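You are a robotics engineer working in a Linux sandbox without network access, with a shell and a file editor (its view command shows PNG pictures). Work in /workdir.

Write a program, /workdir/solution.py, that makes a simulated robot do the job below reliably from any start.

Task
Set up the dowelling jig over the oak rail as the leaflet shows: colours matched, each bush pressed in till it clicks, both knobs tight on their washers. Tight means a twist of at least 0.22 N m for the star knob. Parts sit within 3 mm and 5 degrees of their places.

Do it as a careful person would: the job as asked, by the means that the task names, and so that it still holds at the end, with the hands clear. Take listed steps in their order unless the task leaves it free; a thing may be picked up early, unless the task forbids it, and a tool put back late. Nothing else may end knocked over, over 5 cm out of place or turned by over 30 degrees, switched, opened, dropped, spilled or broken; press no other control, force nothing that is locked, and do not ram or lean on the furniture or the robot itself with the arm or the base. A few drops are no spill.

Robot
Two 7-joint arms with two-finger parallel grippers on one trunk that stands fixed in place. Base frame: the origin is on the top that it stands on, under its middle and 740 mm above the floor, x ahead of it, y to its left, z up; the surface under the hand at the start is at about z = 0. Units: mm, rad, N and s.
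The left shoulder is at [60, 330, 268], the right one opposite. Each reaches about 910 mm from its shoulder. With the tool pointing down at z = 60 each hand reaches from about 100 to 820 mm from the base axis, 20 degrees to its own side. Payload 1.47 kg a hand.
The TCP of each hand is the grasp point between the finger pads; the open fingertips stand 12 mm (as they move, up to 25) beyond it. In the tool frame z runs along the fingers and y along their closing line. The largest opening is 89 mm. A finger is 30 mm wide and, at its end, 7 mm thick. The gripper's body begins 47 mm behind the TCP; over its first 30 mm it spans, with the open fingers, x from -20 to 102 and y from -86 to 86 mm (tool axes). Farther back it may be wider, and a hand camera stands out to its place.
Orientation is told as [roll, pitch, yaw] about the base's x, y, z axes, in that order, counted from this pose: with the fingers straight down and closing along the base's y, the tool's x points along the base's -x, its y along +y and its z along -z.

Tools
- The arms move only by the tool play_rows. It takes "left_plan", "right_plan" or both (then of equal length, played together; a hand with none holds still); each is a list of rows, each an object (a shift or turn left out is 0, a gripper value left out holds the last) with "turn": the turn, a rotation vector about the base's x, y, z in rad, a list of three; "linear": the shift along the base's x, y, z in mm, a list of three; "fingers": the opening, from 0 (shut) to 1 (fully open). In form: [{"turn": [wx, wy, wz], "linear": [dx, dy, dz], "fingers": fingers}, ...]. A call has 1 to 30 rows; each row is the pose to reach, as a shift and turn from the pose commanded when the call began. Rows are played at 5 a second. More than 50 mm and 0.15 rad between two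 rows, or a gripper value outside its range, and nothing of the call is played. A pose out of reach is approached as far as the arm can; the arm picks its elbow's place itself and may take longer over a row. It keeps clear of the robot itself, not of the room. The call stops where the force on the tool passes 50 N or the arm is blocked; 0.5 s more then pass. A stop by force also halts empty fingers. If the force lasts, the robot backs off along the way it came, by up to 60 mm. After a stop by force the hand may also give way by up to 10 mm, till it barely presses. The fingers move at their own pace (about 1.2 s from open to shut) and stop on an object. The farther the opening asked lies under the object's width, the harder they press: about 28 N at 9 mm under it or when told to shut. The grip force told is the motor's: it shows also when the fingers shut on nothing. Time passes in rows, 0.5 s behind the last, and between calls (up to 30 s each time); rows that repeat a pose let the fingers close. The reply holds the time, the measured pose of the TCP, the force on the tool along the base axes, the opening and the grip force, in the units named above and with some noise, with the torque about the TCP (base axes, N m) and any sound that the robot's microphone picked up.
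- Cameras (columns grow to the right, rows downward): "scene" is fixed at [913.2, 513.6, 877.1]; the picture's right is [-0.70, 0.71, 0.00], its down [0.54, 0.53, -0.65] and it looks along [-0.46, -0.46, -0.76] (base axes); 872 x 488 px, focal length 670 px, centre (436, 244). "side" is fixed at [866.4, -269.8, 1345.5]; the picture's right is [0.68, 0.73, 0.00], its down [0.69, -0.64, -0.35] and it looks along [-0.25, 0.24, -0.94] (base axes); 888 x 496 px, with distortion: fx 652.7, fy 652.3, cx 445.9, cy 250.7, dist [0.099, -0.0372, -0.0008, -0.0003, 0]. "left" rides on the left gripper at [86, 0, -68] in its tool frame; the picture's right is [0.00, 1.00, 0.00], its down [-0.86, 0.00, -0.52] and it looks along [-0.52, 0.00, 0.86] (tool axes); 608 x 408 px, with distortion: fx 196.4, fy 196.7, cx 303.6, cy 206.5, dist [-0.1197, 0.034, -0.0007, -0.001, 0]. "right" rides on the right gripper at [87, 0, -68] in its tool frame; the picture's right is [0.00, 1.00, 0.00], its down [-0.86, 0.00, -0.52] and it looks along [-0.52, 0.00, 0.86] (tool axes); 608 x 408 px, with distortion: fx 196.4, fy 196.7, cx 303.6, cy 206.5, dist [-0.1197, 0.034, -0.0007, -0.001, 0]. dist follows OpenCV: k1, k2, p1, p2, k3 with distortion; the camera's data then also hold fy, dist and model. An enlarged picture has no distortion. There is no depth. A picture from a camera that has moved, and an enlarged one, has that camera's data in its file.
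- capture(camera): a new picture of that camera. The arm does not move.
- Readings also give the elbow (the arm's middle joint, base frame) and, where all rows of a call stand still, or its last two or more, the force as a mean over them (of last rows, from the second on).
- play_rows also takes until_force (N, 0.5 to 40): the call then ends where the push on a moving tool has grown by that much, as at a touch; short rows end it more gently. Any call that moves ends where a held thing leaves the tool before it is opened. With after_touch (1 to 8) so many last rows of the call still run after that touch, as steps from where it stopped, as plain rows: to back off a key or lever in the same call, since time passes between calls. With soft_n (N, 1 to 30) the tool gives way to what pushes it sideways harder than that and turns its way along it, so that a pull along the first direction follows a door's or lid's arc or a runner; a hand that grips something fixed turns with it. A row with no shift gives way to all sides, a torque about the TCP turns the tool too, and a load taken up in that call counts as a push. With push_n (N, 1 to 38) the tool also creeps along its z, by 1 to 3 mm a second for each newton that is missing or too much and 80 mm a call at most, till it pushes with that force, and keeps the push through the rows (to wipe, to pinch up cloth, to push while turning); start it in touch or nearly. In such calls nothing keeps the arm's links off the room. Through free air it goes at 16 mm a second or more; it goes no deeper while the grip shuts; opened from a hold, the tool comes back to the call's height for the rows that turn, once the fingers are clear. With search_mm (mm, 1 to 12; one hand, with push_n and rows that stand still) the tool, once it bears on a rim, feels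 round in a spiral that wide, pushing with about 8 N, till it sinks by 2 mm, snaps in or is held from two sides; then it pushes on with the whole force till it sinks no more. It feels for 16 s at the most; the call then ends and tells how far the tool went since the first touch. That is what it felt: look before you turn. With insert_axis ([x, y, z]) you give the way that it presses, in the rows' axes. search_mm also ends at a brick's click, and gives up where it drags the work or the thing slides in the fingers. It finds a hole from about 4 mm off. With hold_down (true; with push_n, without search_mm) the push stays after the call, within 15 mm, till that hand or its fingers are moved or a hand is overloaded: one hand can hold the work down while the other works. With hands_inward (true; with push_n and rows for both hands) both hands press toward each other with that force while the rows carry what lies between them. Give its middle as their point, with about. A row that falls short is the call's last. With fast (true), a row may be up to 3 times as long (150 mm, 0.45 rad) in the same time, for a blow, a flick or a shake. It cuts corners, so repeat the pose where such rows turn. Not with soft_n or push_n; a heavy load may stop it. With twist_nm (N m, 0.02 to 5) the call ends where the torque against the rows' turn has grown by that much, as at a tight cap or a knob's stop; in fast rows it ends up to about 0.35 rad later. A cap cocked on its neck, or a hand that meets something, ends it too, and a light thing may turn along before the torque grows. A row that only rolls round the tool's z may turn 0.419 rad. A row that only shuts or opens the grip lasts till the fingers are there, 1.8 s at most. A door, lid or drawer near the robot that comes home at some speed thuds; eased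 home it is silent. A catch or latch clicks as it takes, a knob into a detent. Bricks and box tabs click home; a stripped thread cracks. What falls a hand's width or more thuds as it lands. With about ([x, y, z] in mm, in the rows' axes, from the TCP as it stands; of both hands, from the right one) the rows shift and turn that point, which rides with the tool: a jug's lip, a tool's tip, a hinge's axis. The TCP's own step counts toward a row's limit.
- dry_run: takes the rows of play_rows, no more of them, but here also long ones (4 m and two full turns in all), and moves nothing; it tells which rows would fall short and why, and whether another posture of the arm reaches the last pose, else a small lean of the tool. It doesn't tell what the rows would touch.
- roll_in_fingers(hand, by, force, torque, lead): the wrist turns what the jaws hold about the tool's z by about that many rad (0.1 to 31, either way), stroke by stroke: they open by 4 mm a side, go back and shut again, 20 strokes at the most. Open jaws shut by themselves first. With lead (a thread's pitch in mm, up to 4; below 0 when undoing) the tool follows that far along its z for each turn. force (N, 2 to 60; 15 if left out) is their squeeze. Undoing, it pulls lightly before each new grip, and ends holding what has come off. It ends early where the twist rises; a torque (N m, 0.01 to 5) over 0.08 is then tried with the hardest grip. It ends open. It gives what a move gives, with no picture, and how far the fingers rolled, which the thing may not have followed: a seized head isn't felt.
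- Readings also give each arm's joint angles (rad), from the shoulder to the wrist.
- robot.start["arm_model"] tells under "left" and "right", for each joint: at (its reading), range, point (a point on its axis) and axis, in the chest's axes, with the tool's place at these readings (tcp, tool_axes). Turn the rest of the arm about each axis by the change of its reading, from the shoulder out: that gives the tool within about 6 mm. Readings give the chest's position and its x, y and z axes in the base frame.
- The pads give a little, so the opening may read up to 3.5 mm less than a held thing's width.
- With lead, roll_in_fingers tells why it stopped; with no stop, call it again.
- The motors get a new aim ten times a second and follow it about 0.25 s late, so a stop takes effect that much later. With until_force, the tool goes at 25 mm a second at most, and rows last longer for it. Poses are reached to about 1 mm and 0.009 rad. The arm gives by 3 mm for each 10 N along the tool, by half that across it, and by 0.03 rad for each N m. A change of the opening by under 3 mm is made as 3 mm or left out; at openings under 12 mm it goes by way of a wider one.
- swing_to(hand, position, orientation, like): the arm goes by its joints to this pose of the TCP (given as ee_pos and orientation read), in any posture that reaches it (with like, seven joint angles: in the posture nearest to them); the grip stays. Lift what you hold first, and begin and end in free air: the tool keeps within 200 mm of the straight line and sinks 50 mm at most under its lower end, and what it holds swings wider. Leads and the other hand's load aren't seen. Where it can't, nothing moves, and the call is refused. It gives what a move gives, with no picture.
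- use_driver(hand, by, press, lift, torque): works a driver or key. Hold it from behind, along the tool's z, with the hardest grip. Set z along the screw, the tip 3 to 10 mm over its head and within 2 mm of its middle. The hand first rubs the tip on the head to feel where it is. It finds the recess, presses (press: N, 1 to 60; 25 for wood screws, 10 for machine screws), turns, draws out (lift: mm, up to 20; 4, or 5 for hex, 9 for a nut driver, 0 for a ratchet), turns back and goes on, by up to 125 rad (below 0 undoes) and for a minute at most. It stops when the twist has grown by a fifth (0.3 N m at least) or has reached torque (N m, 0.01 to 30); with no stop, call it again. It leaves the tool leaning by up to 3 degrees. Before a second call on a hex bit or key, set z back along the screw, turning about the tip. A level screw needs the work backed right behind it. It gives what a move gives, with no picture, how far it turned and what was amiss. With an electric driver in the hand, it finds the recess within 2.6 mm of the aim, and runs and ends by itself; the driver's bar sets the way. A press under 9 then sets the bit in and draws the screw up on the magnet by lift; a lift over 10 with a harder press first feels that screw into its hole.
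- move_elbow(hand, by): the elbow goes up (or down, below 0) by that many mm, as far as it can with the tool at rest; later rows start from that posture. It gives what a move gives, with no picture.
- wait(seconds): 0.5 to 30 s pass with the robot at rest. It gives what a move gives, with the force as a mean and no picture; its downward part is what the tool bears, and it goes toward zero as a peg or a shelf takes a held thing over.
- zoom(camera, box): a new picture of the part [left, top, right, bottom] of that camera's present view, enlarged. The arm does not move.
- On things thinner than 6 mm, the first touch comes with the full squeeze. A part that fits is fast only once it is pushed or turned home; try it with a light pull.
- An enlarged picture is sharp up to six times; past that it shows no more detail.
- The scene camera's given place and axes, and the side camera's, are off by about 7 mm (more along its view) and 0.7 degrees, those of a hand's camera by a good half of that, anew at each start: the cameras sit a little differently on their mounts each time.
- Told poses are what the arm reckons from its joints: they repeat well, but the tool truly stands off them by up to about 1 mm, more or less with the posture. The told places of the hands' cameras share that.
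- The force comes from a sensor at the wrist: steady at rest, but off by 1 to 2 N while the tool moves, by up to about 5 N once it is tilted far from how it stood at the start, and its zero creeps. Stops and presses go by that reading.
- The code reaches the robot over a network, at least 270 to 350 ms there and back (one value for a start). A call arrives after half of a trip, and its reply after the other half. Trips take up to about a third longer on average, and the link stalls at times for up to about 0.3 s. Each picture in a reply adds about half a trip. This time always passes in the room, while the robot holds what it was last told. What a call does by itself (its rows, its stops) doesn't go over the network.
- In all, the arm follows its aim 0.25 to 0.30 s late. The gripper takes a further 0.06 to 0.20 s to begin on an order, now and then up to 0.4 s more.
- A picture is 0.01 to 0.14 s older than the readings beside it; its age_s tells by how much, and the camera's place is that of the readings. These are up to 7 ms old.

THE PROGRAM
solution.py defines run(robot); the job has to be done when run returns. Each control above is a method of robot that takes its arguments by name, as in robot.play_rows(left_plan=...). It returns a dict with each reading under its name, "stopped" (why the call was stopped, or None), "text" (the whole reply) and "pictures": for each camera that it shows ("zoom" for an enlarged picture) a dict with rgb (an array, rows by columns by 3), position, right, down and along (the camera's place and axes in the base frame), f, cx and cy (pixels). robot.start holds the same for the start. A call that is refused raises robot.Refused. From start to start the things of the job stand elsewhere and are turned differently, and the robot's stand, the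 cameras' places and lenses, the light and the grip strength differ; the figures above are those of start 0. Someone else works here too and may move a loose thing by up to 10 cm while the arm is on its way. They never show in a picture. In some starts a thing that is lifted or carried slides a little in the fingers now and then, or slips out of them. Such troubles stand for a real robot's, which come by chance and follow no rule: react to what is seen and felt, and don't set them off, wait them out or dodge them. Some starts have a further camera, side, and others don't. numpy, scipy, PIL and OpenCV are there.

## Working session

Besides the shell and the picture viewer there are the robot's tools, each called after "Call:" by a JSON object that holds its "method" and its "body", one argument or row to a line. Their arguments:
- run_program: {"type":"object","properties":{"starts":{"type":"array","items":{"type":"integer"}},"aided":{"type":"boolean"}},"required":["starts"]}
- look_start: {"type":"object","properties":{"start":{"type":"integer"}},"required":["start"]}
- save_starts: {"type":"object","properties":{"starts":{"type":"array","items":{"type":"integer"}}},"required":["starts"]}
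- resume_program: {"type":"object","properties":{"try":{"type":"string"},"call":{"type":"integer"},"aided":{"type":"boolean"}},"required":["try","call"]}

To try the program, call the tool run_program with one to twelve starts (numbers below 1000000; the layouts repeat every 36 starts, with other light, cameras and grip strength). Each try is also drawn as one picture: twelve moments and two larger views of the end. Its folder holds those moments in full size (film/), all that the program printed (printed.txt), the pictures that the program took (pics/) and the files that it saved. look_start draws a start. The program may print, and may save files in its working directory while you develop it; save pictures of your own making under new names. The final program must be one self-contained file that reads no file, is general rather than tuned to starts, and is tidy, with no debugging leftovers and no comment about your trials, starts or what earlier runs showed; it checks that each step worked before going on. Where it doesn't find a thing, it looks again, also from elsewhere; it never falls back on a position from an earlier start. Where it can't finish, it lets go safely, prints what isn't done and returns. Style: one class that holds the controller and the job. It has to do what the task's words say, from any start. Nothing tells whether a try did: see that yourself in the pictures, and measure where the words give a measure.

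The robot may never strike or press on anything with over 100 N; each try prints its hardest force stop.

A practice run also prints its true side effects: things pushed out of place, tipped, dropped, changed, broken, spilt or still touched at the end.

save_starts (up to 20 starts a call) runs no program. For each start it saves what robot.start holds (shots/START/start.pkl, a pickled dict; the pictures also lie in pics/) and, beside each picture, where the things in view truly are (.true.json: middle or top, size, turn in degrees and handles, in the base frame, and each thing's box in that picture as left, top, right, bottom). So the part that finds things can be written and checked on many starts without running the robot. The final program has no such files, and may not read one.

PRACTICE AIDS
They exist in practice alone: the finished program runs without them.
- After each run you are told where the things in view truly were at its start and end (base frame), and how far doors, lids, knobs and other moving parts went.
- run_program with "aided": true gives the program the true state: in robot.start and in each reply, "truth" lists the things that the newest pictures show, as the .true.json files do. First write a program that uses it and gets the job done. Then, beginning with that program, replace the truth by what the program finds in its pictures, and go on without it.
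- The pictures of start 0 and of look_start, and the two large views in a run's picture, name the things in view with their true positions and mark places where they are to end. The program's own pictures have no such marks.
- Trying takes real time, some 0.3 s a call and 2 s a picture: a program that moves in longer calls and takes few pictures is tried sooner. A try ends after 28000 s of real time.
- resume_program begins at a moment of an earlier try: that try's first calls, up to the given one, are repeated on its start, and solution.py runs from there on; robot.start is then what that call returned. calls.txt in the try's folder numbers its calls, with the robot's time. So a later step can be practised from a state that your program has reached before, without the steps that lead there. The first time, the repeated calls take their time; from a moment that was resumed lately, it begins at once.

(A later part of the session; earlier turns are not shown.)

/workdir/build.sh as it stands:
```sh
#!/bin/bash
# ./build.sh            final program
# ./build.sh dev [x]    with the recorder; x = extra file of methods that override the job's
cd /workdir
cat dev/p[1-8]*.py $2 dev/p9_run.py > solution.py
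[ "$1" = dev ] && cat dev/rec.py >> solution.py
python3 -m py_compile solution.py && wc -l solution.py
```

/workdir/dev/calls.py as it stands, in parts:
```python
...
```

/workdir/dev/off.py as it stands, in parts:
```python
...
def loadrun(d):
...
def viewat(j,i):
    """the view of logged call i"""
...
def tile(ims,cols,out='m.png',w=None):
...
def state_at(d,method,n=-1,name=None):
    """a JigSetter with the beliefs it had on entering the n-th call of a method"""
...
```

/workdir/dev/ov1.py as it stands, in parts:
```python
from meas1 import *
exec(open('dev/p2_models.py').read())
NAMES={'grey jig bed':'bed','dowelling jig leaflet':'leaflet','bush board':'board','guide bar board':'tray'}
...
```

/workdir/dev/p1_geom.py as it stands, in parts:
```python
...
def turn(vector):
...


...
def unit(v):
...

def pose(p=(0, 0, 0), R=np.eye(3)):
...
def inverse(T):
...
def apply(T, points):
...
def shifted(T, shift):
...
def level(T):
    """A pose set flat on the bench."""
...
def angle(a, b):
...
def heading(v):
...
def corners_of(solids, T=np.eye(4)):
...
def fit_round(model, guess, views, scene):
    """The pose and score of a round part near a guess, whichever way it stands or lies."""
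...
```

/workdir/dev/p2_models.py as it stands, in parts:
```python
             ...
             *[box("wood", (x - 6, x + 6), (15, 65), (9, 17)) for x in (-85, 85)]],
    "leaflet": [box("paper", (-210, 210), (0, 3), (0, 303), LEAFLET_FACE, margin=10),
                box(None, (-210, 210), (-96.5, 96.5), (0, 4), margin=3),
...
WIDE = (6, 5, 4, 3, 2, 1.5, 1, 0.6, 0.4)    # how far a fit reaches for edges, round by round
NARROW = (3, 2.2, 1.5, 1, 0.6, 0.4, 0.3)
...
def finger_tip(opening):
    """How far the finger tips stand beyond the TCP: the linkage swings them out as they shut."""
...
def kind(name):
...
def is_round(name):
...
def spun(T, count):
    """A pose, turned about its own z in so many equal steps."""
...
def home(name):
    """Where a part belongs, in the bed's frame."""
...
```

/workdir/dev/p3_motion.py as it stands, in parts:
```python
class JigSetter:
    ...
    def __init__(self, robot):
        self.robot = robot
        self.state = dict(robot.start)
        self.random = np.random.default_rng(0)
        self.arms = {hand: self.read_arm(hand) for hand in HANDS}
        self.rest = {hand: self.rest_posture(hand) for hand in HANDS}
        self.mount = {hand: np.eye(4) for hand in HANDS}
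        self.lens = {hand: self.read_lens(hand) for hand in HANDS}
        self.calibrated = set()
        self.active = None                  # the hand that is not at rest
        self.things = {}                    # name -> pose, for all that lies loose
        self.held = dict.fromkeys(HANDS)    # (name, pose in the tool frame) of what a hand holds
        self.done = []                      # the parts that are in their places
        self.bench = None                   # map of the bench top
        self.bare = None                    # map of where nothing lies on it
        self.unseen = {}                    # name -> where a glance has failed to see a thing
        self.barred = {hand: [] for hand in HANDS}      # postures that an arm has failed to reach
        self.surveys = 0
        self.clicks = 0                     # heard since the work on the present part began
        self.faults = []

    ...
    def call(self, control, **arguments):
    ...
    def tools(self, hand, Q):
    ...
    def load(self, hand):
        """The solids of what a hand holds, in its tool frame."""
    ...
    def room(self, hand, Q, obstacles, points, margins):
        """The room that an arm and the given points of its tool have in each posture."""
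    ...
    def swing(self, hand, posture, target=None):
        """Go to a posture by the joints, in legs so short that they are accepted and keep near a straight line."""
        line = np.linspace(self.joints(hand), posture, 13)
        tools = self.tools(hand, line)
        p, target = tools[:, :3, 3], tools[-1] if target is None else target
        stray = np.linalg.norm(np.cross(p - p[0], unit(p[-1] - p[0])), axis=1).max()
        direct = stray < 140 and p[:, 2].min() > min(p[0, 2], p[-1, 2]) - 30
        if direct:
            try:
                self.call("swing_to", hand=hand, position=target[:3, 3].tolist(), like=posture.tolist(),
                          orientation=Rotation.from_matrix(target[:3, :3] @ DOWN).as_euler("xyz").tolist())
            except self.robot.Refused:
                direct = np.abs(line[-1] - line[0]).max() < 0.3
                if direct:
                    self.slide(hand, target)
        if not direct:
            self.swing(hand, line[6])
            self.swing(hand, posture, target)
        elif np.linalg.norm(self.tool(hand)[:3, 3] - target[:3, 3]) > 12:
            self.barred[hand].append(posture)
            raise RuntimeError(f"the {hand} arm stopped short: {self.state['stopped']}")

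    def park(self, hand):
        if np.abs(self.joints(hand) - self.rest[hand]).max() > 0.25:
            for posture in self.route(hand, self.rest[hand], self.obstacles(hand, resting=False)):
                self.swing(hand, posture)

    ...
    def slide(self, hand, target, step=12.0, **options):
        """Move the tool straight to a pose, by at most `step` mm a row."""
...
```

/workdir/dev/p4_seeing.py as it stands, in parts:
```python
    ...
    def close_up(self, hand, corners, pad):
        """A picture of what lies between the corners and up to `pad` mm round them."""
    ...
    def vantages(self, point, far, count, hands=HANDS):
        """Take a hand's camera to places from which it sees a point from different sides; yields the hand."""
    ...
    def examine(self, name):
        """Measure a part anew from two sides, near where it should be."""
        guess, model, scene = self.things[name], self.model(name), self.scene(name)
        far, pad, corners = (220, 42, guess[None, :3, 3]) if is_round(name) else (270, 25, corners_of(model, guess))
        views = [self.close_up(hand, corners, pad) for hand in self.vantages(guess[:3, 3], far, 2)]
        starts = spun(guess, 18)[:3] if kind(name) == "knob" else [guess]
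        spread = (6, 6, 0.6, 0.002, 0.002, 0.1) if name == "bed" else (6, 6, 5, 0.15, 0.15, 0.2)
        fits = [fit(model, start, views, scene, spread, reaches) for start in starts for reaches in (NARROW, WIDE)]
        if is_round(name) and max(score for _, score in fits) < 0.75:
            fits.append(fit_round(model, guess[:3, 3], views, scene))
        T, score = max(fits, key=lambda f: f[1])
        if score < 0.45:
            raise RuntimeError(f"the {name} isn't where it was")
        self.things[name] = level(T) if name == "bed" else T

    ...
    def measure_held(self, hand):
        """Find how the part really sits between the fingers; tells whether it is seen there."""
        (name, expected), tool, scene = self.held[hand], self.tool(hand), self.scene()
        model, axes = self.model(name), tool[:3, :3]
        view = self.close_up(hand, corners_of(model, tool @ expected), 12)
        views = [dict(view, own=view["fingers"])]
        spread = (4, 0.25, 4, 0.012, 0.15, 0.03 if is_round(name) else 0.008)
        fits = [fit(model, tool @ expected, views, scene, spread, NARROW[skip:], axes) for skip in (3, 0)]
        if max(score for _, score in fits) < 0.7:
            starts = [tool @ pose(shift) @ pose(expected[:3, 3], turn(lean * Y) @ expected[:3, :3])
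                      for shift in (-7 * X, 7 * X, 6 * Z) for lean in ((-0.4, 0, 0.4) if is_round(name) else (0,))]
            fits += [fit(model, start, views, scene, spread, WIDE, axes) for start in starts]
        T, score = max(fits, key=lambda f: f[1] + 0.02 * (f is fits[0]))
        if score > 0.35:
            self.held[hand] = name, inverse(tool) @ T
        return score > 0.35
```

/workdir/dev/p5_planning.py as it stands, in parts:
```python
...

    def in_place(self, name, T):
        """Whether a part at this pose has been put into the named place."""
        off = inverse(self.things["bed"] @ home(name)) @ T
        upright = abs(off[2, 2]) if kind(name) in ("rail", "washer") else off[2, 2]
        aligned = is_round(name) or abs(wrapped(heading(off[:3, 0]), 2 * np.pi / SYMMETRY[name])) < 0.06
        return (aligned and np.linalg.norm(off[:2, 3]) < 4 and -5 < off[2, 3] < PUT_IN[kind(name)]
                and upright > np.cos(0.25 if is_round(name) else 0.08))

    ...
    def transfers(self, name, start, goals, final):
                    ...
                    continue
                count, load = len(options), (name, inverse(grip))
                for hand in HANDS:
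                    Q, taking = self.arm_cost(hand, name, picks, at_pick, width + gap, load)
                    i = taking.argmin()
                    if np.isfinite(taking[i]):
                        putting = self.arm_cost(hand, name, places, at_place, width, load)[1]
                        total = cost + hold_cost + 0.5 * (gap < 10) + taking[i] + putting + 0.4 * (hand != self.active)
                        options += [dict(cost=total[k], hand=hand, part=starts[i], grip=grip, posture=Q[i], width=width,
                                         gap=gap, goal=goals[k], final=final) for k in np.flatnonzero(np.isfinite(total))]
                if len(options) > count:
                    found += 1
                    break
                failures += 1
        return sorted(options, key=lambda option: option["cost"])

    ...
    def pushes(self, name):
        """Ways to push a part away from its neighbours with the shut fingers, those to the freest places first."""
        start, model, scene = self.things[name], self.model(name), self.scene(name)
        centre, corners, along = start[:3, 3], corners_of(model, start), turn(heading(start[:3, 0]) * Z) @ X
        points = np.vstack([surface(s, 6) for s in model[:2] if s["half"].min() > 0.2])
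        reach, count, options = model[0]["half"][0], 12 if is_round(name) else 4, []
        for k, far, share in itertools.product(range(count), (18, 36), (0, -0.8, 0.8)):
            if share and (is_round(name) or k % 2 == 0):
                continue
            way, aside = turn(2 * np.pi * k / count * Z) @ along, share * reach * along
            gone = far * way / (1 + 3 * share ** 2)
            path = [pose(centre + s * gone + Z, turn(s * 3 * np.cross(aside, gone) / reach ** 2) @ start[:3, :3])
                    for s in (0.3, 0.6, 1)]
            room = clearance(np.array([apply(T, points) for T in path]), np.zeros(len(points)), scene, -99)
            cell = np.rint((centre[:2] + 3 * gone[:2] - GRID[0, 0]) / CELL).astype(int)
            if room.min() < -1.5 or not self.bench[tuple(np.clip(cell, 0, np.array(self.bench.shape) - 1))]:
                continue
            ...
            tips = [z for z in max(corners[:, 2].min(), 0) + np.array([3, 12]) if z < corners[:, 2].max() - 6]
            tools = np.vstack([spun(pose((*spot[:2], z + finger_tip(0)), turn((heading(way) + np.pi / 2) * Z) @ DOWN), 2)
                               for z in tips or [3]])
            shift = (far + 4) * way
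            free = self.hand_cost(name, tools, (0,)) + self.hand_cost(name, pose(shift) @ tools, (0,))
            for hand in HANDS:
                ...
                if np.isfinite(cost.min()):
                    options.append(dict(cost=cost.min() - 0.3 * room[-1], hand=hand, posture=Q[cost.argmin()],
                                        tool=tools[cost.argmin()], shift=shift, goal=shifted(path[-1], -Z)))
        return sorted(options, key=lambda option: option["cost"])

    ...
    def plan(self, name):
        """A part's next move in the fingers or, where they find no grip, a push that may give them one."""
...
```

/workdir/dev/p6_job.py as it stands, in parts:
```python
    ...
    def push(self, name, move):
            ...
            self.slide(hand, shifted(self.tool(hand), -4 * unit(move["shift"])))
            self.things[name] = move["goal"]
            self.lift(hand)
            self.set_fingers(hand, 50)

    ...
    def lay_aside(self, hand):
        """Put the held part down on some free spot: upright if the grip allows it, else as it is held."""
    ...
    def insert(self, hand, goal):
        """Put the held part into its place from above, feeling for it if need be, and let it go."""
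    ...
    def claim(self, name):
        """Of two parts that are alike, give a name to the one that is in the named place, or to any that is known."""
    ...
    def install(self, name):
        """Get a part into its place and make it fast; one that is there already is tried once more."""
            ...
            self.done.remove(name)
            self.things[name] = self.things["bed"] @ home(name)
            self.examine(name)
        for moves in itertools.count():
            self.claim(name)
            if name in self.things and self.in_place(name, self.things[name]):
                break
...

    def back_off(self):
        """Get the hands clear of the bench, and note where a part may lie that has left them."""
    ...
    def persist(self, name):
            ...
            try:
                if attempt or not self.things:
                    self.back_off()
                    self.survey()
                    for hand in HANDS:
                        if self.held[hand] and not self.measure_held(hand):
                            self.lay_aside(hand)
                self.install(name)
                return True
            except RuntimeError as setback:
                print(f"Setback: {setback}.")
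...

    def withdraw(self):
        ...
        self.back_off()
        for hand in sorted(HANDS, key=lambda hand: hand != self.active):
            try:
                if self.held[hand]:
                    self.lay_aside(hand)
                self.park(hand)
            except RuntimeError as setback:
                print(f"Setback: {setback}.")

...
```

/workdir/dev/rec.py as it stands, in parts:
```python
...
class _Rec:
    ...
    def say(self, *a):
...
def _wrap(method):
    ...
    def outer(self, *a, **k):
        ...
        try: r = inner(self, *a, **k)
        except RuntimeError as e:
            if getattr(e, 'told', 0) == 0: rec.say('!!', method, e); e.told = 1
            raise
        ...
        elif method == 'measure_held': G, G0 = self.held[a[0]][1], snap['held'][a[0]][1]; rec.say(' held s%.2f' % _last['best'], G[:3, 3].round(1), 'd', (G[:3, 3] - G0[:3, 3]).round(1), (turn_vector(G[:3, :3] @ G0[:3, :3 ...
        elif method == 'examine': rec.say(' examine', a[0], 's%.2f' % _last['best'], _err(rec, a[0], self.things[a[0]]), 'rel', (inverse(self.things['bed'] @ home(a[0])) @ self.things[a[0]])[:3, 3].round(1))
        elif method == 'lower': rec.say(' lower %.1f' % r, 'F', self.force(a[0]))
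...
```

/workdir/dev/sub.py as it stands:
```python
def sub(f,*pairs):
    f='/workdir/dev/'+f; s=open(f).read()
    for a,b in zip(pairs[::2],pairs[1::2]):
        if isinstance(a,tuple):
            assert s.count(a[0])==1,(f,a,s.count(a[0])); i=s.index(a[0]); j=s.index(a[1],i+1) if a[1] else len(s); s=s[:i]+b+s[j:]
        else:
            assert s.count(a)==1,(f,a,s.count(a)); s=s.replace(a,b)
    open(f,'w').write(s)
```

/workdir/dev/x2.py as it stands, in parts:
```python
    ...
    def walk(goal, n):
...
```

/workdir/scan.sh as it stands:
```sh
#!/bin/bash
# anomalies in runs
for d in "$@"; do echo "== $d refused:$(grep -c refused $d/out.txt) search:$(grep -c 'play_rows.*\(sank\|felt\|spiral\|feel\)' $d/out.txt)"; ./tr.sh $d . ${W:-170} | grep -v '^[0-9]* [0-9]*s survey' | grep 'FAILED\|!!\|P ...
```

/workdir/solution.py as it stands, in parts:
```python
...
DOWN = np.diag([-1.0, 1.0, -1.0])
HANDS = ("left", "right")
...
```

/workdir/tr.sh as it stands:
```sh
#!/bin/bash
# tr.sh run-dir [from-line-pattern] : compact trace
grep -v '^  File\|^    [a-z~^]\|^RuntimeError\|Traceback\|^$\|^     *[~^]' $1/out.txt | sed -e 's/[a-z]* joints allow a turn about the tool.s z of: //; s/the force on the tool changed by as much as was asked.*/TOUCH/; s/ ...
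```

View /workdir/m.png

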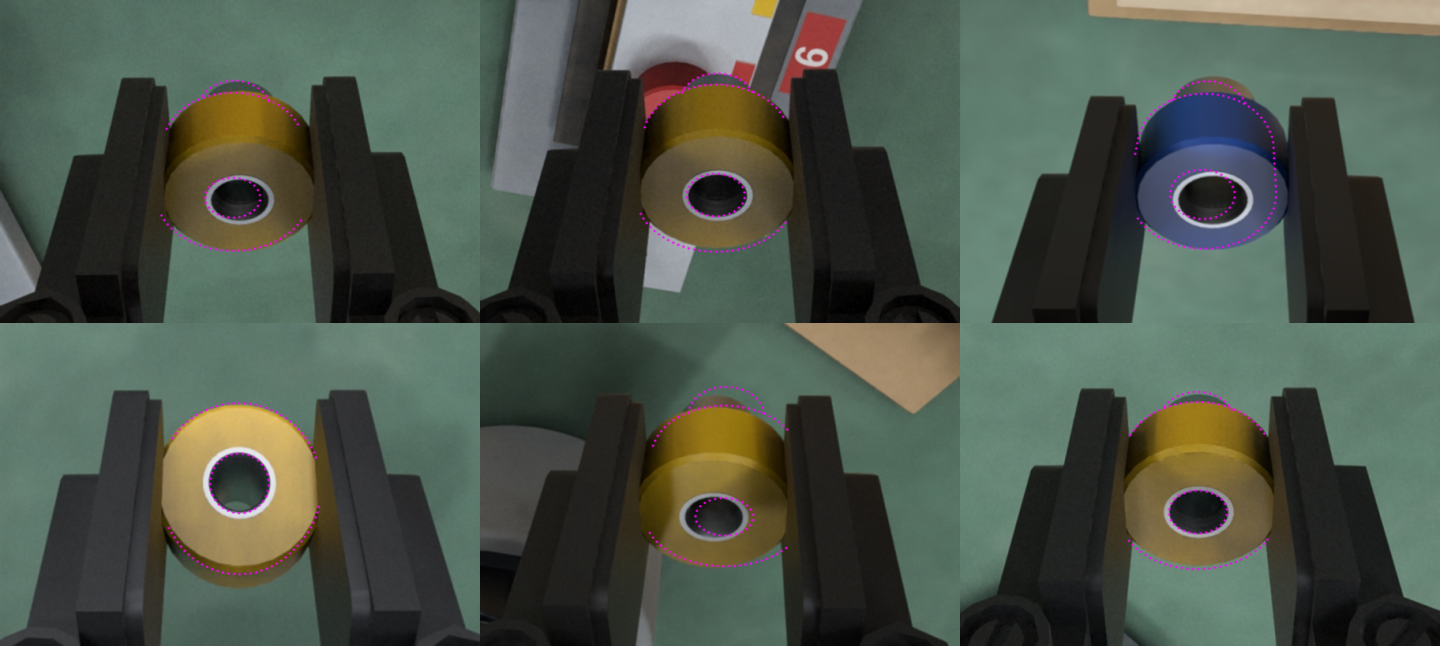

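```bash
cd /workdir && python3 - <<'E'
import sys; sys.path.insert(0,'dev')
from sub import sub
sub('p4_seeing.py',
'''        model, axes = self.model(name), tool[:3, :3]
''','''        model, axes, expected = self.model(name), tool[:3, :3], shifted(expected, -expected[1, 3] * Y)
''',
('''        """Measure a part anew from two sides, near where it should be."""''','''        if score < 0.45:
            raise RuntimeError(f"the {name} isn't where'''),
'''        """Measure a thing anew from two sides, near where it should be.

        Outlines tell a small tilt poorly, so a part over its place counts as level unless it looks clearly otherwise.
        """
        guess, model, scene = self.things[name], self.model(name), self.scene(name)
        far, pad, corners = (220, 42, guess[None, :3, 3]) if is_round(name) else (270, 25, corners_of(model, guess))
        views = [self.close_up(hand, corners, pad) for hand in self.vantages(guess[:3, 3], far, 2)]
        starts = spun(guess, 18)[:3] if kind(name) == "knob" else [guess]
        spread = (6, 6, 0.6, 0.002, 0.002, 0.1) if name == "bed" else (6, 6, 5, 0.15, 0.15, 0.2)
        fits = [fit(model, start, views, scene, spread, reaches) for start in starts for reaches in (NARROW, WIDE)]
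        if is_round(name) and max(score for _, score in fits) < 0.75:
            fits.append(fit_round(model, guess[:3, 3], views, scene))
        if name != "bed" and self.over_home(name):
            seat = apply(self.things["bed"], home(name)[:3, 3])
            for start, z in itertools.product(starts, (seat[2], guess[2, 3])):
                T, score = fit(model, shifted(level(start), (*seat[:2], z) - start[:3, 3] * (1, 1, 0)), views, scene,
                               (2, 2, 3, 0.01, 0.01, 0.2), NARROW[2:])
                fits.append((T, 1.1 * score))
        T, score = max(fits, key=lambda f: f[1])
''')
sub('p5_planning.py',
'''    def in_place(self, name, T):''','''    def over_home(self, name):
        """Whether a part is at its place or just over it, however it stands."""
        return np.linalg.norm((self.things[name] - self.things["bed"] @ home(name))[:3, 3] * (1, 1, 0.5)) < 7

    def in_place(self, name, T):''',
'''                    options.append(dict(cost=cost.min() - 0.3 * room[-1], hand=hand, posture=Q[cost.argmin()],
                                        tool=tools[cost.argmin()], shift=shift, goal=shifted(path[-1], -Z)))''',
'''                    total = cost.min() - 0.3 * room[-1] + 8 * (way @ self.pushed.get(name, Z) < -0.5)
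                    options.append(dict(cost=total, hand=hand, posture=Q[cost.argmin()], tool=tools[cost.argmin()],
                                        shift=shift, goal=shifted(path[-1], -Z)))''',
'''(18, 36), (0, -0.8, 0.8)''','''(18, 36, 60), (0, -0.8, 0.8)''',
'''for s in (0.3, 0.6, 1)]''','''for s in (0.2, 0.45, 0.7, 1)]''',
'''centre[:2] + 3 * gone[:2]''','''centre[:2] + gone[:2] + 60 * way[:2]''')
sub('p6_job.py',
'''            self.things[name] = move["goal"]
''','''            self.things[name], self.pushed[name] = move["goal"], unit(move["shift"])
''',
'''            self.things[name] = self.things["bed"] @ home(name)
            self.examine(name)
''','''            self.things[name] = self.things["bed"] @ home(name)
        self.claim(name)
        if name in self.things and self.over_home(name):
            self.examine(name)
''')
sub('p2_models.py','LEAFLET_FACE, margin=10)','LEAFLET_FACE, margin=5)',
'''        self.surveys = 0
''','''        self.pushed = {}                    # name -> the way in which a part was last pushed
        self.surveys = 0
''') if 'self.surveys = 0' in open('dev/p2_models.py').read() else (sub('p2_models.py','LEAFLET_FACE, margin=10)','LEAFLET_FACE, margin=5)'), sub('p3_motion.py','''        self.surveys = 0
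''','''        self.pushed = {}                    # name -> the way in which a part was last pushed
        self.surveys = 0
'''))
sub('rec.py',"""(inverse(self.things['bed'] @ home(a[0])) @ self.things[a[0]])[:3, 3].round(1))""","""a[0] == 'bed' or (inverse(self.things['bed'] @ home(a[0])) @ self.things[a[0]])[:3, 3].round(1))""")
E
cat > /tmp/t19.py <<'E'
exec(open('/workdir/dev/off.py').read())
_f=fit; best=[0]
def fit(*a,**k):
    r=_f(*a,**k); best[0]=max(best[0],r[1]); return r
for d in sys.argv[1:]:
    sn=pickle.load(open(d+'/snaps.pkl','rb')); out=[]
    for n,s in enumerate([s for s in sn if s['method']=='examine']):
        j=state_at(d,'examine',n); name=s['args'][0]
        if name=='bed' or not j.over_home(name) or len(j.next_zooms)<2: continue
        views=[viewat(j,i) for i in j.next_zooms[:2]]; it=iter(views); j.close_up=lambda *a:next(it); j.vantages=lambda *a:[0,0]; best[0]=0
        j.examine(name); T=j.things[name]; rel=(inverse(j.things['bed']@home(name))@T)[:3,3]
        out.append('%s:%.1f/%.1f/t%.0f/%.2f%s'%(name[0]+name[-1],np.linalg.norm(rel[:2]),rel[2],np.degrees(angle(T[:3,2],Z)),best[0],'' if j.in_place(name,T) else ' NOT'))
    print(d[-2:],' '.join(out),flush=True)
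E
export OMP_NUM_THREADS=1 OPENBLAS_NUM_THREADS=1
(python3 /tmp/t19.py runs/021_start{53,46,43,44} > /tmp/a.txt 2>&1 & python3 /tmp/t19.py runs/021_start{57,40,45,54} > /tmp/b.txt 2>&1; wait); cat /tmp/a.txt /tmp/b.txt
```

```text
53 rl:0.5/-0.8/t0/0.99 br:0.3/-1.0/t0/0.88 rd:0.6/0.7/t0/0.90 rd:0.1/-0.6/t0/0.87 yw:0.6/0.6/t0/0.82 yw:0.8/-0.8/t0/0.81 be:0.8/0.2/t0/0.89 be:0.5/-1.0/t0/0.90 w1:0.5/-0.4/t0/0.78
46 rl:0.2/-1.9/t0/0.96
43 rl:0.9/-0.2/t0/0.99 br:0.3/0.2/t0/0.88 rd:0.5/0.4/t0/0.88 rd:0.5/-0.6/t0/0.93 yw:0.7/0.5/t0/0.81 yw:0.4/-0.6/t0/0.86 be:0.3/0.4/t0/0.86 be:0.2/-0.4/t0/0.89 w1:0.7/-0.7/t0/0.69 w2:0.4/-0.4/t0/0.93 k1:0.4/6.8/t0/0.86 k1:1.2/-0.3/t0/0.82 k2:0.2/6.9/t0/0.80 k2:0.3/-1.3/t0/0.79 k1:0.6/0.1/t0/0.80 k1:0.7/-0.8/t0/0.83 k2:0.4/-1.3/t0/0.85 k2:0.3/-1.2/t0/0.88
44 rl:0.4/-1.6/t0/0.99 br:0.7/-1.1/t0/0.87 rd:0.5/-0.4/t0/0.94 rd:0.4/-1.5/t0/0.85 yw:0.4/0.2/t0/0.86 yw:0.4/-1.3/t0/0.87 be:1.2/-0.5/t0/0.87 be:0.3/-1.1/t0/0.85 w1:0.6/-1.3/t0/0.94 w2:1.0/-1.3/t0/0.84 k1:0.3/5.5/t0/0.87 k1:0.4/-1.2/t0/0.79 k2:1.7/5.8/t0/0.91 k2:1.8/-2.0/t0/0.86 k1:1.2/-1.0/t0/0.79 k1:1.3/-2.0/t0/0.87 k2:1.9/-1.7/t0/0.90 k2:2.0/-2.1/t0/0.86
57 rl:0.5/-0.7/t0/0.99 br:0.4/-0.8/t0/0.87 rd:0.5/0.3/t0/0.90 rd:0.3/-0.8/t0/0.87 yw:0.3/0.3/t0/0.90 yw:0.1/-0.8/t0/0.87 be:0.3/0.6/t0/0.90 be:0.2/-0.7/t0/0.90 w1:0.7/-0.6/t0/0.96 w2:0.8/-0.5/t0/0.94 k1:0.5/6.9/t0/0.87 k1:0.4/0.2/t0/0.87 k2:0.4/6.5/t0/0.89 k2:0.5/-1.4/t0/0.78 k1:0.4/0.4/t0/0.85 k1:1.0/-1.3/t0/0.78 k2:0.7/-1.7/t0/0.88 k2:0.6/-1.1/t0/0.78
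40 rl:0.4/-1.7/t0/0.98 br:0.7/-0.3/t0/0.90 rd:0.7/0.5/t0/0.89 rd:0.9/-0.5/t0/0.89 yw:0.3/0.9/t0/0.82 yw:0.5/-0.5/t0/0.86 be:1.1/0.7/t0/0.86 be:0.2/-0.6/t0/0.83 w1:0.6/-0.5/t0/0.95 w2:0.9/-0.2/t0/0.94 k1:0.2/6.7/t0/0.82 k1:0.3/-0.4/t0/0.79 k2:0.7/6.3/t0/0.91 k2:0.8/-2.6/t0/0.83 k1:1.4/-1.0/t0/0.78 k1:1.5/-1.7/t0/0.86 k2:1.1/-2.7/t0/0.80 k2:1.1/-2.7/t0/0.85
45 rl:0.6/-1.0/t0/0.98 br:0.9/-0.9/t0/0.88 rd:0.7/0.5/t0/0.82 rd:0.5/-0.8/t0/0.87 yw:0.1/0.2/t0/0.83 yw:0.4/-0.8/t0/0.85 be:0.3/0.2/t0/0.83 be:0.4/-0.9/t0/0.92 w1:0.2/-0.8/t0/0.94 w2:0.7/-1.1/t0/0.83 k1:0.4/6.5/t0/0.83 k1:0.9/-0.3/t0/0.87 k2:0.8/6.5/t0/0.87 k2:1.1/-1.4/t0/0.87 k1:1.7/-0.2/t0/0.80 k1:1.8/-1.7/t0/0.89 k2:0.6/-0.3/t0/0.80 k2:1.2/-1.5/t0/0.88
54 rl:0.6/-0.8/t0/0.99 br:0.2/-0.5/t0/0.85 rd:0.7/-0.3/t0/0.85 rd:0.6/-1.0/t0/0.86 yw:0.3/-0.0/t0/0.87 yw:0.1/-1.2/t0/0.88 be:0.3/0.3/t0/0.82 be:0.4/-1.1/t0/0.80 w1:0.5/-0.9/t0/0.92 w2:0.8/-1.2/t0/0.96 k1:0.3/6.5/t0/0.89 k1:0.5/-0.6/t0/0.85 k2:1.4/5.9/t0/0.83 k2:1.7/-1.6/t0/0.88 k1:0.6/-0.8/t0/0.86 k1:0.5/-1.0/t0/0.89 k2:1.3/-0.7/t0/0.89 k2:1.4/-0.7/t0/0.89
```

```bash
cd /workdir && cat > /tmp/t20.py <<'E'
exec(open('/workdir/dev/off.py').read())
log=loadrun('runs/021_start53'); ims=[]; last=None
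for i,(n,k,r) in enumerate(log[:500]):
    t={x['name']:(x['centre'],x['yaw']) for x in r.get('truth') or [] if x['name'] in('guide bar','guide bar board')}
    if i>420 and n=='zoom' and len(t)>0 and t!=last: print(i,t); last=t
    if i in (430,439,441,446,450,455): print(i,n)
z=[i for i,(n,k,r) in enumerate(log) if n=='zoom' and i>=427][:4]
tile([cv2.imread(log[i][2]['pictures']['zoom']['file']) for i in z],4,w=380)
E
python3 /tmp/t20.py | head -14; python3 dev/calls.py 021_start53 443 470 | grep -v zoom | cut -c1-170
```

```text
425 {'guide bar': ([331.0, 21.0, 6.0], 139.0), 'guide bar board': ([198.0, 0.0, 9.0], -45.0)}
430 zoom
439 {'guide bar': ([322.0, -77.0, 6.0], 114.0), 'guide bar board': ([171.0, -32.0, 9.0], -63.0)}
439 zoom
441 zoom
445 {'guide bar': ([322.0, -77.0, 6.0], 114.0)}
446 zoom
450 zoom
455 swing_to
489 {'guide bar': ([322.0, -77.0, 6.0], 114.0), 'guide bar board': ([171.0, -32.0, 9.0], -63.0)}
494 {'guide bar': ([322.0, -77.0, 76.0], 114.0), 'guide bar board': ([171.0, -32.0, 9.0], -63.0)}
497 {'guide bar': ([337.0, -218.0, 111.0], 45.0), 'guide bar board': ([171.0, -32.0, 9.0], -63.0)}
499 {'guide bar': ([393.0, -275.0, 110.0], 45.0), 'guide bar board': ([171.0, -32.0, 9.0], -63.0)}
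443 886s play_ 4x[ 0.  0. 92.] [0. 0. 0.]  [341.6  53.6 344.2] F [ 0.   0.2 -0.4] o 49.6 g 0.1  
444 892s swing  [280.2 290.2 399.8] F [-0.1  0.  -0.3] o 49.6 g 0.1  
449 897s swing  [560.3 430.  400. ] F [-0.2  0.  -0.3] o 49.6 g 0.1  
454 902s swing  [255.1 551.2 588.9] F [0.4 0.5 0. ] o 49.6 g 0.0  
455 905s swing  [229.1 566.4 369.6] F [ 0.   0.1 -0.5] o 49.6 g 0.0  
456 910s swing  [ 279.7 -290.6  399.8] F [0.2 0.6 0. ] o 49.6 g 0.1  
461 914s swing  [ 560.4 -430.   399.9] F [ 0.4  0.4 -0.3] o 49.6 g 0.0  
466 925s swing  [ 583.5 -457.1  181.8] F [0.  0.6 0.1] o 49.6 g 0.1  
```

View /workdir/m.png

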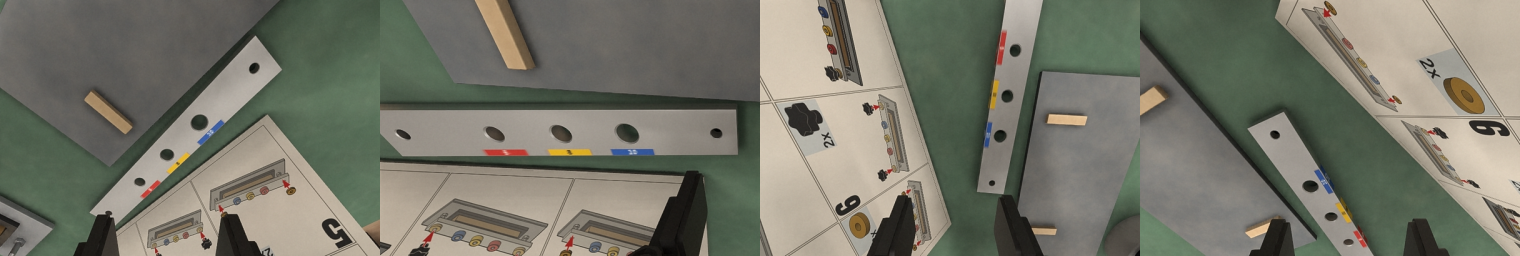

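```bash
cd /workdir && python3 - <<'E'
import sys; sys.path.insert(0,'dev')
from sub import sub
sub('p3_motion.py',
('''        direct = stray < 140''','''    def park('''),
'''        if stray < 140 and p[:, 2].min() > min(p[0, 2], p[-1, 2]) - 30:
            try:
                self.call("swing_to", hand=hand, position=target[:3, 3].tolist(), like=posture.tolist(),
                          orientation=Rotation.from_matrix(target[:3, :3] @ DOWN).as_euler("xyz").tolist())
                return self.check_arrival(hand, target)
            except self.robot.Refused:
                if np.abs(line[-1] - line[0]).max() < 0.3:
                    self.slide(hand, target)
                    return self.check_arrival(hand, target, posture)
        self.swing(hand, line[6])
        self.swing(hand, posture, target)

    def check_arrival(self, hand, target, *doubted):
        """Make sure that a hand has come to a pose; if not, the doubted postures aren't tried again."""
        if np.linalg.norm(self.tool(hand)[:3, 3] - target[:3, 3]) > 12:
            self.barred[hand] += doubted
            raise RuntimeError(f"the {hand} arm stopped short: {self.state['stopped']}")

''')
sub('p6_job.py',
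'''                self.install(name)
                return True
            except RuntimeError as setback:''','''                self.install(name)
                return True
            except Exception as setback:''',
'''        self.back_off()
        for hand in sorted(HANDS, key=lambda hand: hand != self.active):
            try:
                if self.held[hand]:
                    self.lay_aside(hand)
                self.park(hand)
            except RuntimeError as setback:''','''        for hand in sorted(HANDS, key=lambda hand: hand != self.active):
            try:
                self.back_off()
                if self.held[hand]:
                    self.lay_aside(hand)
                self.park(hand)
            except Exception as setback:''')
sub('rec.py','''        except RuntimeError as e:
            if getattr(e, 'told', 0) == 0: rec.say('!!', method, e); e.told = 1''','''        except Exception as e:
            if getattr(e, 'told', 0) == 0: rec.say('!!', method, e if isinstance(e, RuntimeError) else 'BUG ' + ' | '.join(_tb.format_exc().splitlines()[-5:])); e.told = 1''')
E
./build.sh; awk 'length>120{print FILENAME":"FNR": "length}' dev/p[1-9]*.py; python3 -m pyflakes solution.py 2>&1 | head; python3 - <<'E'
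import re,ast
s=open('/workdir/solution.py').read(); t=ast.parse(s)
names=[n.name for n in ast.walk(t) if isinstance(n,ast.FunctionDef)]+[x.id for n in t.body if isinstance(n,ast.Assign) for tg in n.targets for x in ast.walk(tg) if isinstance(x,ast.Name)]
print('unused:',[n for n in names if len(re.findall(r'\b'+n+r'\b',s))<2])
E
```

```text
1824 solution.py
dev/p5_planning.py:102: 122
dev/p5_planning.py:134: 121
python3.13: No module named pyflakes
unused: ['__init__']
```

```bash
cd /workdir && python3 - <<'E'
import sys; sys.path.insert(0,'dev')
from sub import sub
sub('p5_planning.py',
('''                        options += [dict(cost=total[k]''','''                if len(options) > count'''),
'''                        move = dict(hand=hand, part=starts[i], grip=grip, posture=Q[i], width=width, gap=gap)
                        options += [dict(move, cost=total[k], goal=goals[k], final=final)
                                    for k in np.flatnonzero(np.isfinite(total))]
''',
('''            tools = np.vstack([spun(pose((*spot''','''            shift = (far'''),
'''            R = turn((heading(way) + np.pi / 2) * Z) @ DOWN
            tools = np.vstack([spun(pose((*spot[:2], z + finger_tip(0)), R), 2) for z in tips or [3]])
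''')
E
cat > /tmp/t21.py <<'E'
exec(open('/workdir/dev/off.py').read())
for n in (1,2,5,8):
    j=state_at('runs/021_start53','plan',n); t=time.time(); r=j.plan('bar'); print(n,r['hand'],r.get('shift',r.get('gap')),r.get('final'),'%.1f'%r['cost'],'%.0fs'%(time.time()-t))
E
python3 /tmp/t21.py; ./build.sh dev
```

```text
1 right [ 14.42 -16.62   0.  ] None 1.1 4s
2 right 7 True 3.8 0s
5 left [ 16.3  -14.77   0.  ] None -1.0 5s
8 right [ 16.4  -14.66   0.  ] None -1.1 6s
1906 solution.py
```

Call:
{"method": "run_program", "body": {
  "starts": [89,50,47,55,58,60,37,38],
  "aided": true
}}

```text
start 89: the program ran to its end; ended at 1443 s after 640 calls; force stops 0; side effects: none; picture: runs/022_start89/film.png
truly, at the start (base frame, mm): grey jig bed middle [392.0, -277.0, 33.0], turned 45.0 degrees; oak rail middle [230.0, -96.0, 21.0], turned -13.0 degrees; guide bar middle [330.0, 9.0, 6.0], turned 131.0 degrees; thick washer middle [581.0, -373.0, 20.0], turned -45.0 degrees; thick washer middle [645.0, -437.0, 20.0], turned -45.0 degrees; red drill bush middle [540.0, -474.0, 12.0], turned 54.0 degrees; yellow drill bush middle [605.0, -408.0, 21.0], turned -54.0 degrees; blue drill bush middle [503.0, -439.0, 12.0], turned 127.0 degrees; star knob middle [624.0, -330.0, 24.0], turned -45.0 degrees; star knob middle [557.0, -565.0, 15.0], turned 99.0 degrees; dowelling jig leaflet middle [504.0, 43.0, 133.0], turned -45.0 degrees; guide bar board middle [198.0, 0.0, 9.0], turned -45.0 degrees; bush board middle [615.0, -403.0, 11.0], turned -45.0 degrees
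truly, at the end (base frame, mm): grey jig bed middle [391.0, -277.0, 33.0], turned 45.0 degrees; oak rail middle [391.0, -277.0, 24.0], turned -135.0 degrees; guide bar middle [391.0, -278.0, 42.0], turned 45.0 degrees; thick washer middle [475.0, -194.0, 51.0], turned 84.0 degrees; thick washer middle [308.0, -360.0, 51.0], turned -39.0 degrees; red drill bush middle [356.0, -313.0, 48.0], turned 83.0 degrees; yellow drill bush middle [391.0, -278.0, 48.0], turned -41.0 degrees; blue drill bush middle [427.0, -243.0, 49.0], turned 159.0 degrees; star knob middle [307.0, -360.0, 68.0], turned 93.0 degrees; star knob middle [475.0, -194.0, 68.0], turned 135.0 degrees
Setback: the bar isn't where it was.
Setback: the knob 1 has left the fingers.
The jig is set up.

start 50: the program ran to its end; ended at 1203 s after 512 calls; force stops 0; side effects: none; picture: runs/022_start50/film.png
truly, at the start (base frame, mm): grey jig bed middle [221.0, -11.0, 33.0], turned -61.0 degrees; oak rail middle [263.0, 281.0, 21.0], turned -93.0 degrees; guide bar middle [362.0, 357.0, 23.0], turned 91.0 degrees; thick washer middle [297.0, -225.0, 20.0], turned -90.0 degrees; thick washer middle [297.0, -315.0, 20.0], turned -90.0 degrees; red drill bush middle [167.0, -201.0, 12.0], turned 64.0 degrees; yellow drill bush middle [217.0, -377.0, 11.0], turned 136.0 degrees; blue drill bush middle [346.0, -381.0, 11.0], turned 1.0 degrees; star knob middle [389.0, -194.0, 24.0], turned 82.0 degrees; star knob middle [358.0, -315.0, 24.0], turned -90.0 degrees; dowelling jig leaflet middle [548.0, 132.0, 133.0], turned -99.0 degrees; bush board middle [300.0, -270.0, 11.0], turned -90.0 degrees
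truly, at the end (base frame, mm): grey jig bed middle [221.0, -11.0, 33.0], turned -61.0 degrees; oak rail middle [221.0, -11.0, 24.0], turned -60.0 degrees; guide bar middle [221.0, -11.0, 42.0], turned -60.0 degrees; thick washer middle [279.0, -114.0, 51.0], turned -71.0 degrees; thick washer middle [163.0, 91.0, 51.0], turned -26.0 degrees; red drill bush middle [196.0, 32.0, 48.0], turned -128.0 degrees; yellow drill bush middle [221.0, -11.0, 48.0], turned -24.0 degrees; blue drill bush middle [246.0, -55.0, 49.0], turned -159.0 degrees; star knob middle [279.0, -114.0, 68.0], turned 119.0 degrees; star knob middle [163.0, 92.0, 68.0], turned -174.0 degrees; orange work shirt middle [73.0, 680.0, 11.0], its own corners (two of the hem, then the upper outer ends) [[231.0, 725.0, 9.0], [231.0, 633.0, 10.0], [128.0, 580.0, 10.0], [128.0, 781.0, 10.0]], the middle of its top edge [256.0, 680.0, 2.0], 29% lying open
The jig is set up.

start 47: the program ran to its end; ended at 1144 s after 512 calls; force stops 0; side effects: none; picture: runs/022_start47/film.png
truly, at the start (base frame, mm): grey jig bed middle [364.0, -271.0, 33.0], turned -148.0 degrees; oak rail middle [160.0, 1.0, 21.0], turned -38.0 degrees; guide bar middle [194.0, 148.0, 12.0], turned -30.0 degrees; thick washer middle [546.0, -338.0, 20.0], turned -45.0 degrees; thick washer middle [610.0, -402.0, 20.0], turned -45.0 degrees; red drill bush middle [559.0, -388.0, 21.0], turned 67.0 degrees; yellow drill bush middle [469.0, -377.0, 21.0], turned 99.0 degrees; blue drill bush middle [648.0, -320.0, 21.0], turned 65.0 degrees; star knob middle [572.0, -265.0, 24.0], turned -5.0 degrees; star knob middle [738.0, -432.0, 15.0], turned -91.0 degrees; dowelling jig leaflet middle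 [616.0, -28.0, 133.0], turned -41.0 degrees; guide bar board middle [162.0, 51.0, 9.0], turned -38.0 degrees; bush board middle [580.0, -368.0, 11.0], turned -45.0 degrees
truly, at the end (base frame, mm): grey jig bed middle [363.0, -271.0, 33.0], turned -148.0 degrees; oak rail middle [363.0, -271.0, 24.0], turned 32.0 degrees; guide bar middle [363.0, -270.0, 42.0], turned -148.0 degrees; thick washer middle [264.0, -333.0, 51.0], turned 19.0 degrees; thick washer middle [463.0, -208.0, 51.0], turned -20.0 degrees; red drill bush middle [406.0, -244.0, 48.0], turned 83.0 degrees; yellow drill bush middle [363.0, -270.0, 48.0], turned 122.0 degrees; blue drill bush middle [321.0, -297.0, 49.0], turned 70.0 degrees; star knob middle [263.0, -333.0, 68.0], turned -43.0 degrees; star knob middle [463.0, -208.0, 68.0], turned -146.0 degrees
The jig is set up.

start 55: the program ran to its end; ended at 1248 s after 575 calls; force stops 0; side effects: none; picture: runs/022_start55/film.png
truly, at the start (base frame, mm): grey jig bed middle [291.0, -193.0, 33.0], turned -71.0 degrees; oak rail middle [110.0, 65.0, 21.0], turned -45.0 degrees; guide bar middle [143.0, 139.0, 23.0], turned -45.0 degrees; thick washer middle [514.0, -301.0, 20.0], turned -45.0 degrees; thick washer middle [577.0, -365.0, 20.0], turned -45.0 degrees; red drill bush middle [518.0, -456.0, 12.0], turned 108.0 degrees; yellow drill bush middle [487.0, -264.0, 21.0], turned 23.0 degrees; blue drill bush middle [447.0, -380.0, 12.0], turned 146.0 degrees; star knob middle [549.0, -244.0, 24.0], turned -47.0 degrees; star knob middle [661.0, -432.0, 15.0], turned -13.0 degrees; dowelling jig leaflet middle [482.0, 70.0, 133.0], turned -46.0 degrees
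truly, at the end (base frame, mm): grey jig bed middle [290.0, -194.0, 33.0], turned -72.0 degrees; oak rail middle [290.0, -194.0, 24.0], turned 108.0 degrees; guide bar middle [290.0, -194.0, 42.0], turned -72.0 degrees; thick washer middle [253.0, -83.0, 51.0], turned 2.0 degrees; thick washer middle [327.0, -306.0, 51.0], turned -20.0 degrees; red drill bush middle [274.0, -146.0, 48.0], turned 120.0 degrees; yellow drill bush middle [290.0, -194.0, 48.0], turned 42.0 degrees; blue drill bush middle [306.0, -241.0, 49.0], turned 131.0 degrees; star knob middle [328.0, -306.0, 68.0], turned -147.0 degrees; star knob middle [253.0, -82.0, 68.0], turned -29.0 degrees
The jig is set up.

start 58: the program ran to its end; ended at 1283 s after 557 calls; force stops 0; side effects: none; picture: runs/022_start58/film.png
truly, at the start (base frame, mm): grey jig bed middle [366.0, -223.0, 33.0], turned 16.0 degrees; oak rail middle [190.0, -50.0, 21.0], turned -45.0 degrees; guide bar middle [186.0, 77.0, 22.0], turned -36.0 degrees; thick washer middle [581.0, -373.0, 20.0], turned -45.0 degrees; thick washer middle [645.0, -437.0, 20.0], turned -45.0 degrees; red drill bush middle [572.0, -515.0, 12.0], turned -30.0 degrees; yellow drill bush middle [464.0, -443.0, 12.0], turned 23.0 degrees; blue drill bush middle [529.0, -476.0, 12.0], turned 129.0 degrees; star knob middle [600.0, -303.0, 24.0], turned 53.0 degrees; star knob middle [704.0, -383.0, 24.0], turned -25.0 degrees; dowelling jig leaflet middle [656.0, -74.0, 133.0], turned -50.0 degrees; guide bar board middle [197.0, -1.0, 9.0], turned -45.0 degrees; bush board middle [615.0, -403.0, 11.0], turned -45.0 degrees
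truly, at the end (base frame, mm): grey jig bed middle [365.0, -222.0, 33.0], turned 16.0 degrees; oak rail middle [365.0, -222.0, 24.0], turned -164.0 degrees; guide bar middle [365.0, -223.0, 42.0], turned 16.0 degrees; thick washer middle [251.0, -255.0, 51.0], turned -101.0 degrees; thick washer middle [478.0, -191.0, 51.0], turned -23.0 degrees; red drill bush middle [317.0, -236.0, 48.0], turned -5.0 degrees; yellow drill bush middle [365.0, -223.0, 48.0], turned -21.0 degrees; blue drill bush middle [413.0, -209.0, 49.0], turned -52.0 degrees; star knob middle [251.0, -254.0, 68.0], turned -176.0 degrees; star knob middle [478.0, -190.0, 68.0], turned 1.0 degrees
The jig is set up.

start 60: the program ran to its end; ended at 1239 s after 531 calls; force stops 0; side effects: none; picture: runs/022_start60/film.png
truly, at the start (base frame, mm): grey jig bed middle [330.0, -160.0, 33.0], turned 35.0 degrees; oak rail middle [135.0, 19.0, 21.0], turned -47.0 degrees; guide bar middle [168.0, 92.0, 23.0], turned -47.0 degrees; thick washer middle [521.0, -301.0, 20.0], turned -49.0 degrees; thick washer middle [581.0, -368.0, 20.0], turned -49.0 degrees; red drill bush middle [473.0, -438.0, 12.0], turned -71.0 degrees; yellow drill bush middle [613.0, -429.0, 12.0], turned 40.0 degrees; blue drill bush middle [466.0, -284.0, 21.0], turned 79.0 degrees; star knob middle [567.0, -260.0, 24.0], turned -49.0 degrees; star knob middle [675.0, -336.0, 24.0], turned 69.0 degrees; dowelling jig leaflet middle [506.0, 49.0, 133.0], turned -46.0 degrees; bush board middle [553.0, -333.0, 11.0], turned -49.0 degrees; guide bar board middle [143.0, 68.0, 9.0], turned -47.0 degrees
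truly, at the end (base frame, mm): grey jig bed middle [330.0, -161.0, 33.0], turned 35.0 degrees; oak rail middle [330.0, -160.0, 24.0], turned 35.0 degrees; guide bar middle [330.0, -161.0, 42.0], turned 35.0 degrees; thick washer middle [233.0, -228.0, 51.0], turned -33.0 degrees; thick washer middle [426.0, -92.0, 51.0], turned -3.0 degrees; red drill bush middle [289.0, -190.0, 48.0], turned -124.0 degrees; yellow drill bush middle [330.0, -161.0, 48.0], turned 102.0 degrees; blue drill bush middle [371.0, -132.0, 49.0], turned 106.0 degrees; star knob middle [426.0, -93.0, 68.0], turned -25.0 degrees; star knob middle [233.0, -228.0, 68.0], turned -160.0 degrees
The jig is set up.

start 37: the program ran to its end; ended at 1287 s after 580 calls; force stops 0; side effects: none; picture: runs/022_start37/film.png
truly, at the start (base frame, mm): grey jig bed middle [424.0, -274.0, 33.0], turned 36.0 degrees; oak rail middle [201.0, -31.0, 21.0], turned -49.0 degrees; guide bar middle [344.0, -8.0, 12.0], turned -52.0 degrees; thick washer middle [581.0, -373.0, 20.0], turned -45.0 degrees; thick washer middle [645.0, -437.0, 20.0], turned -45.0 degrees; red drill bush middle [538.0, -478.0, 12.0], turned 137.0 degrees; yellow drill bush middle [615.0, -488.0, 23.0], turned -45.0 degrees; blue drill bush middle [723.0, -455.0, 12.0], turned 49.0 degrees; star knob middle [624.0, -330.0, 24.0], turned -45.0 degrees; star knob middle [688.0, -394.0, 24.0], turned -45.0 degrees; dowelling jig leaflet middle [668.0, -82.0, 133.0], turned -44.0 degrees; guide bar board middle [210.0, 17.0, 9.0], turned -50.0 degrees; bush board middle [615.0, -403.0, 11.0], turned -45.0 degrees
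truly, at the end (base frame, mm): grey jig bed middle [423.0, -273.0, 33.0], turned 35.0 degrees; oak rail middle [424.0, -273.0, 24.0], turned 35.0 degrees; guide bar middle [423.0, -273.0, 42.0], turned 35.0 degrees; thick washer middle [519.0, -206.0, 51.0], turned -32.0 degrees; thick washer middle [328.0, -342.0, 51.0], turned -39.0 degrees; red drill bush middle [383.0, -302.0, 48.0], turned 169.0 degrees; yellow drill bush middle [423.0, -273.0, 48.0], turned -17.0 degrees; blue drill bush middle [464.0, -244.0, 49.0], turned 119.0 degrees; star knob middle [327.0, -342.0, 68.0], turned 115.0 degrees; star knob middle [519.0, -205.0, 68.0], turned -25.0 degrees
Setback: the washer 2 isn't found.
The jig is set up.

start 38: the program ran to its end; ended at 1195 s after 541 calls; force stops 0; side effects: none; picture: runs/022_start38/film.png
truly, at the start (base frame, mm): grey jig bed middle [477.0, 50.0, 33.0], turned -123.0 degrees; oak rail middle [825.0, 55.0, 21.0], turned 160.0 degrees; guide bar middle [827.0, -25.0, 23.0], turned 160.0 degrees; thick washer middle [275.0, 3.0, 20.0], turned -180.0 degrees; thick washer middle [185.0, 3.0, 20.0], turned -180.0 degrees; red drill bush middle [145.0, 100.0, 12.0], turned 6.0 degrees; yellow drill bush middle [219.0, 108.0, 12.0], turned 17.0 degrees; blue drill bush middle [290.0, 60.0, 23.0], turned -180.0 degrees; star knob middle [275.0, -58.0, 24.0], turned -180.0 degrees; star knob middle [149.0, -69.0, 24.0], turned 72.0 degrees; dowelling jig leaflet middle [598.0, -234.0, 133.0], turned 179.0 degrees; bush board middle [230.0, 0.0, 11.0], turned -180.0 degrees
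truly, at the end (base frame, mm): grey jig bed middle [477.0, 50.0, 33.0], turned -123.0 degrees; oak rail middle [476.0, 51.0, 24.0], turned 57.0 degrees; guide bar middle [476.0, 51.0, 42.0], turned -123.0 degrees; thick washer middle [412.0, -48.0, 51.0], turned 160.0 degrees; thick washer middle [540.0, 149.0, 51.0], turned 159.0 degrees; red drill bush middle [504.0, 93.0, 48.0], turned -9.0 degrees; yellow drill bush middle [476.0, 51.0, 48.0], turned 1.0 degrees; blue drill bush middle [449.0, 9.0, 49.0], turned 170.0 degrees; star knob middle [412.0, -49.0, 68.0], turned 158.0 degrees; star knob middle [541.0, 149.0, 68.0], turned 163.0 degrees
Setback: the fingers didn't close on the yellow as planned.
The jig is set up.
```

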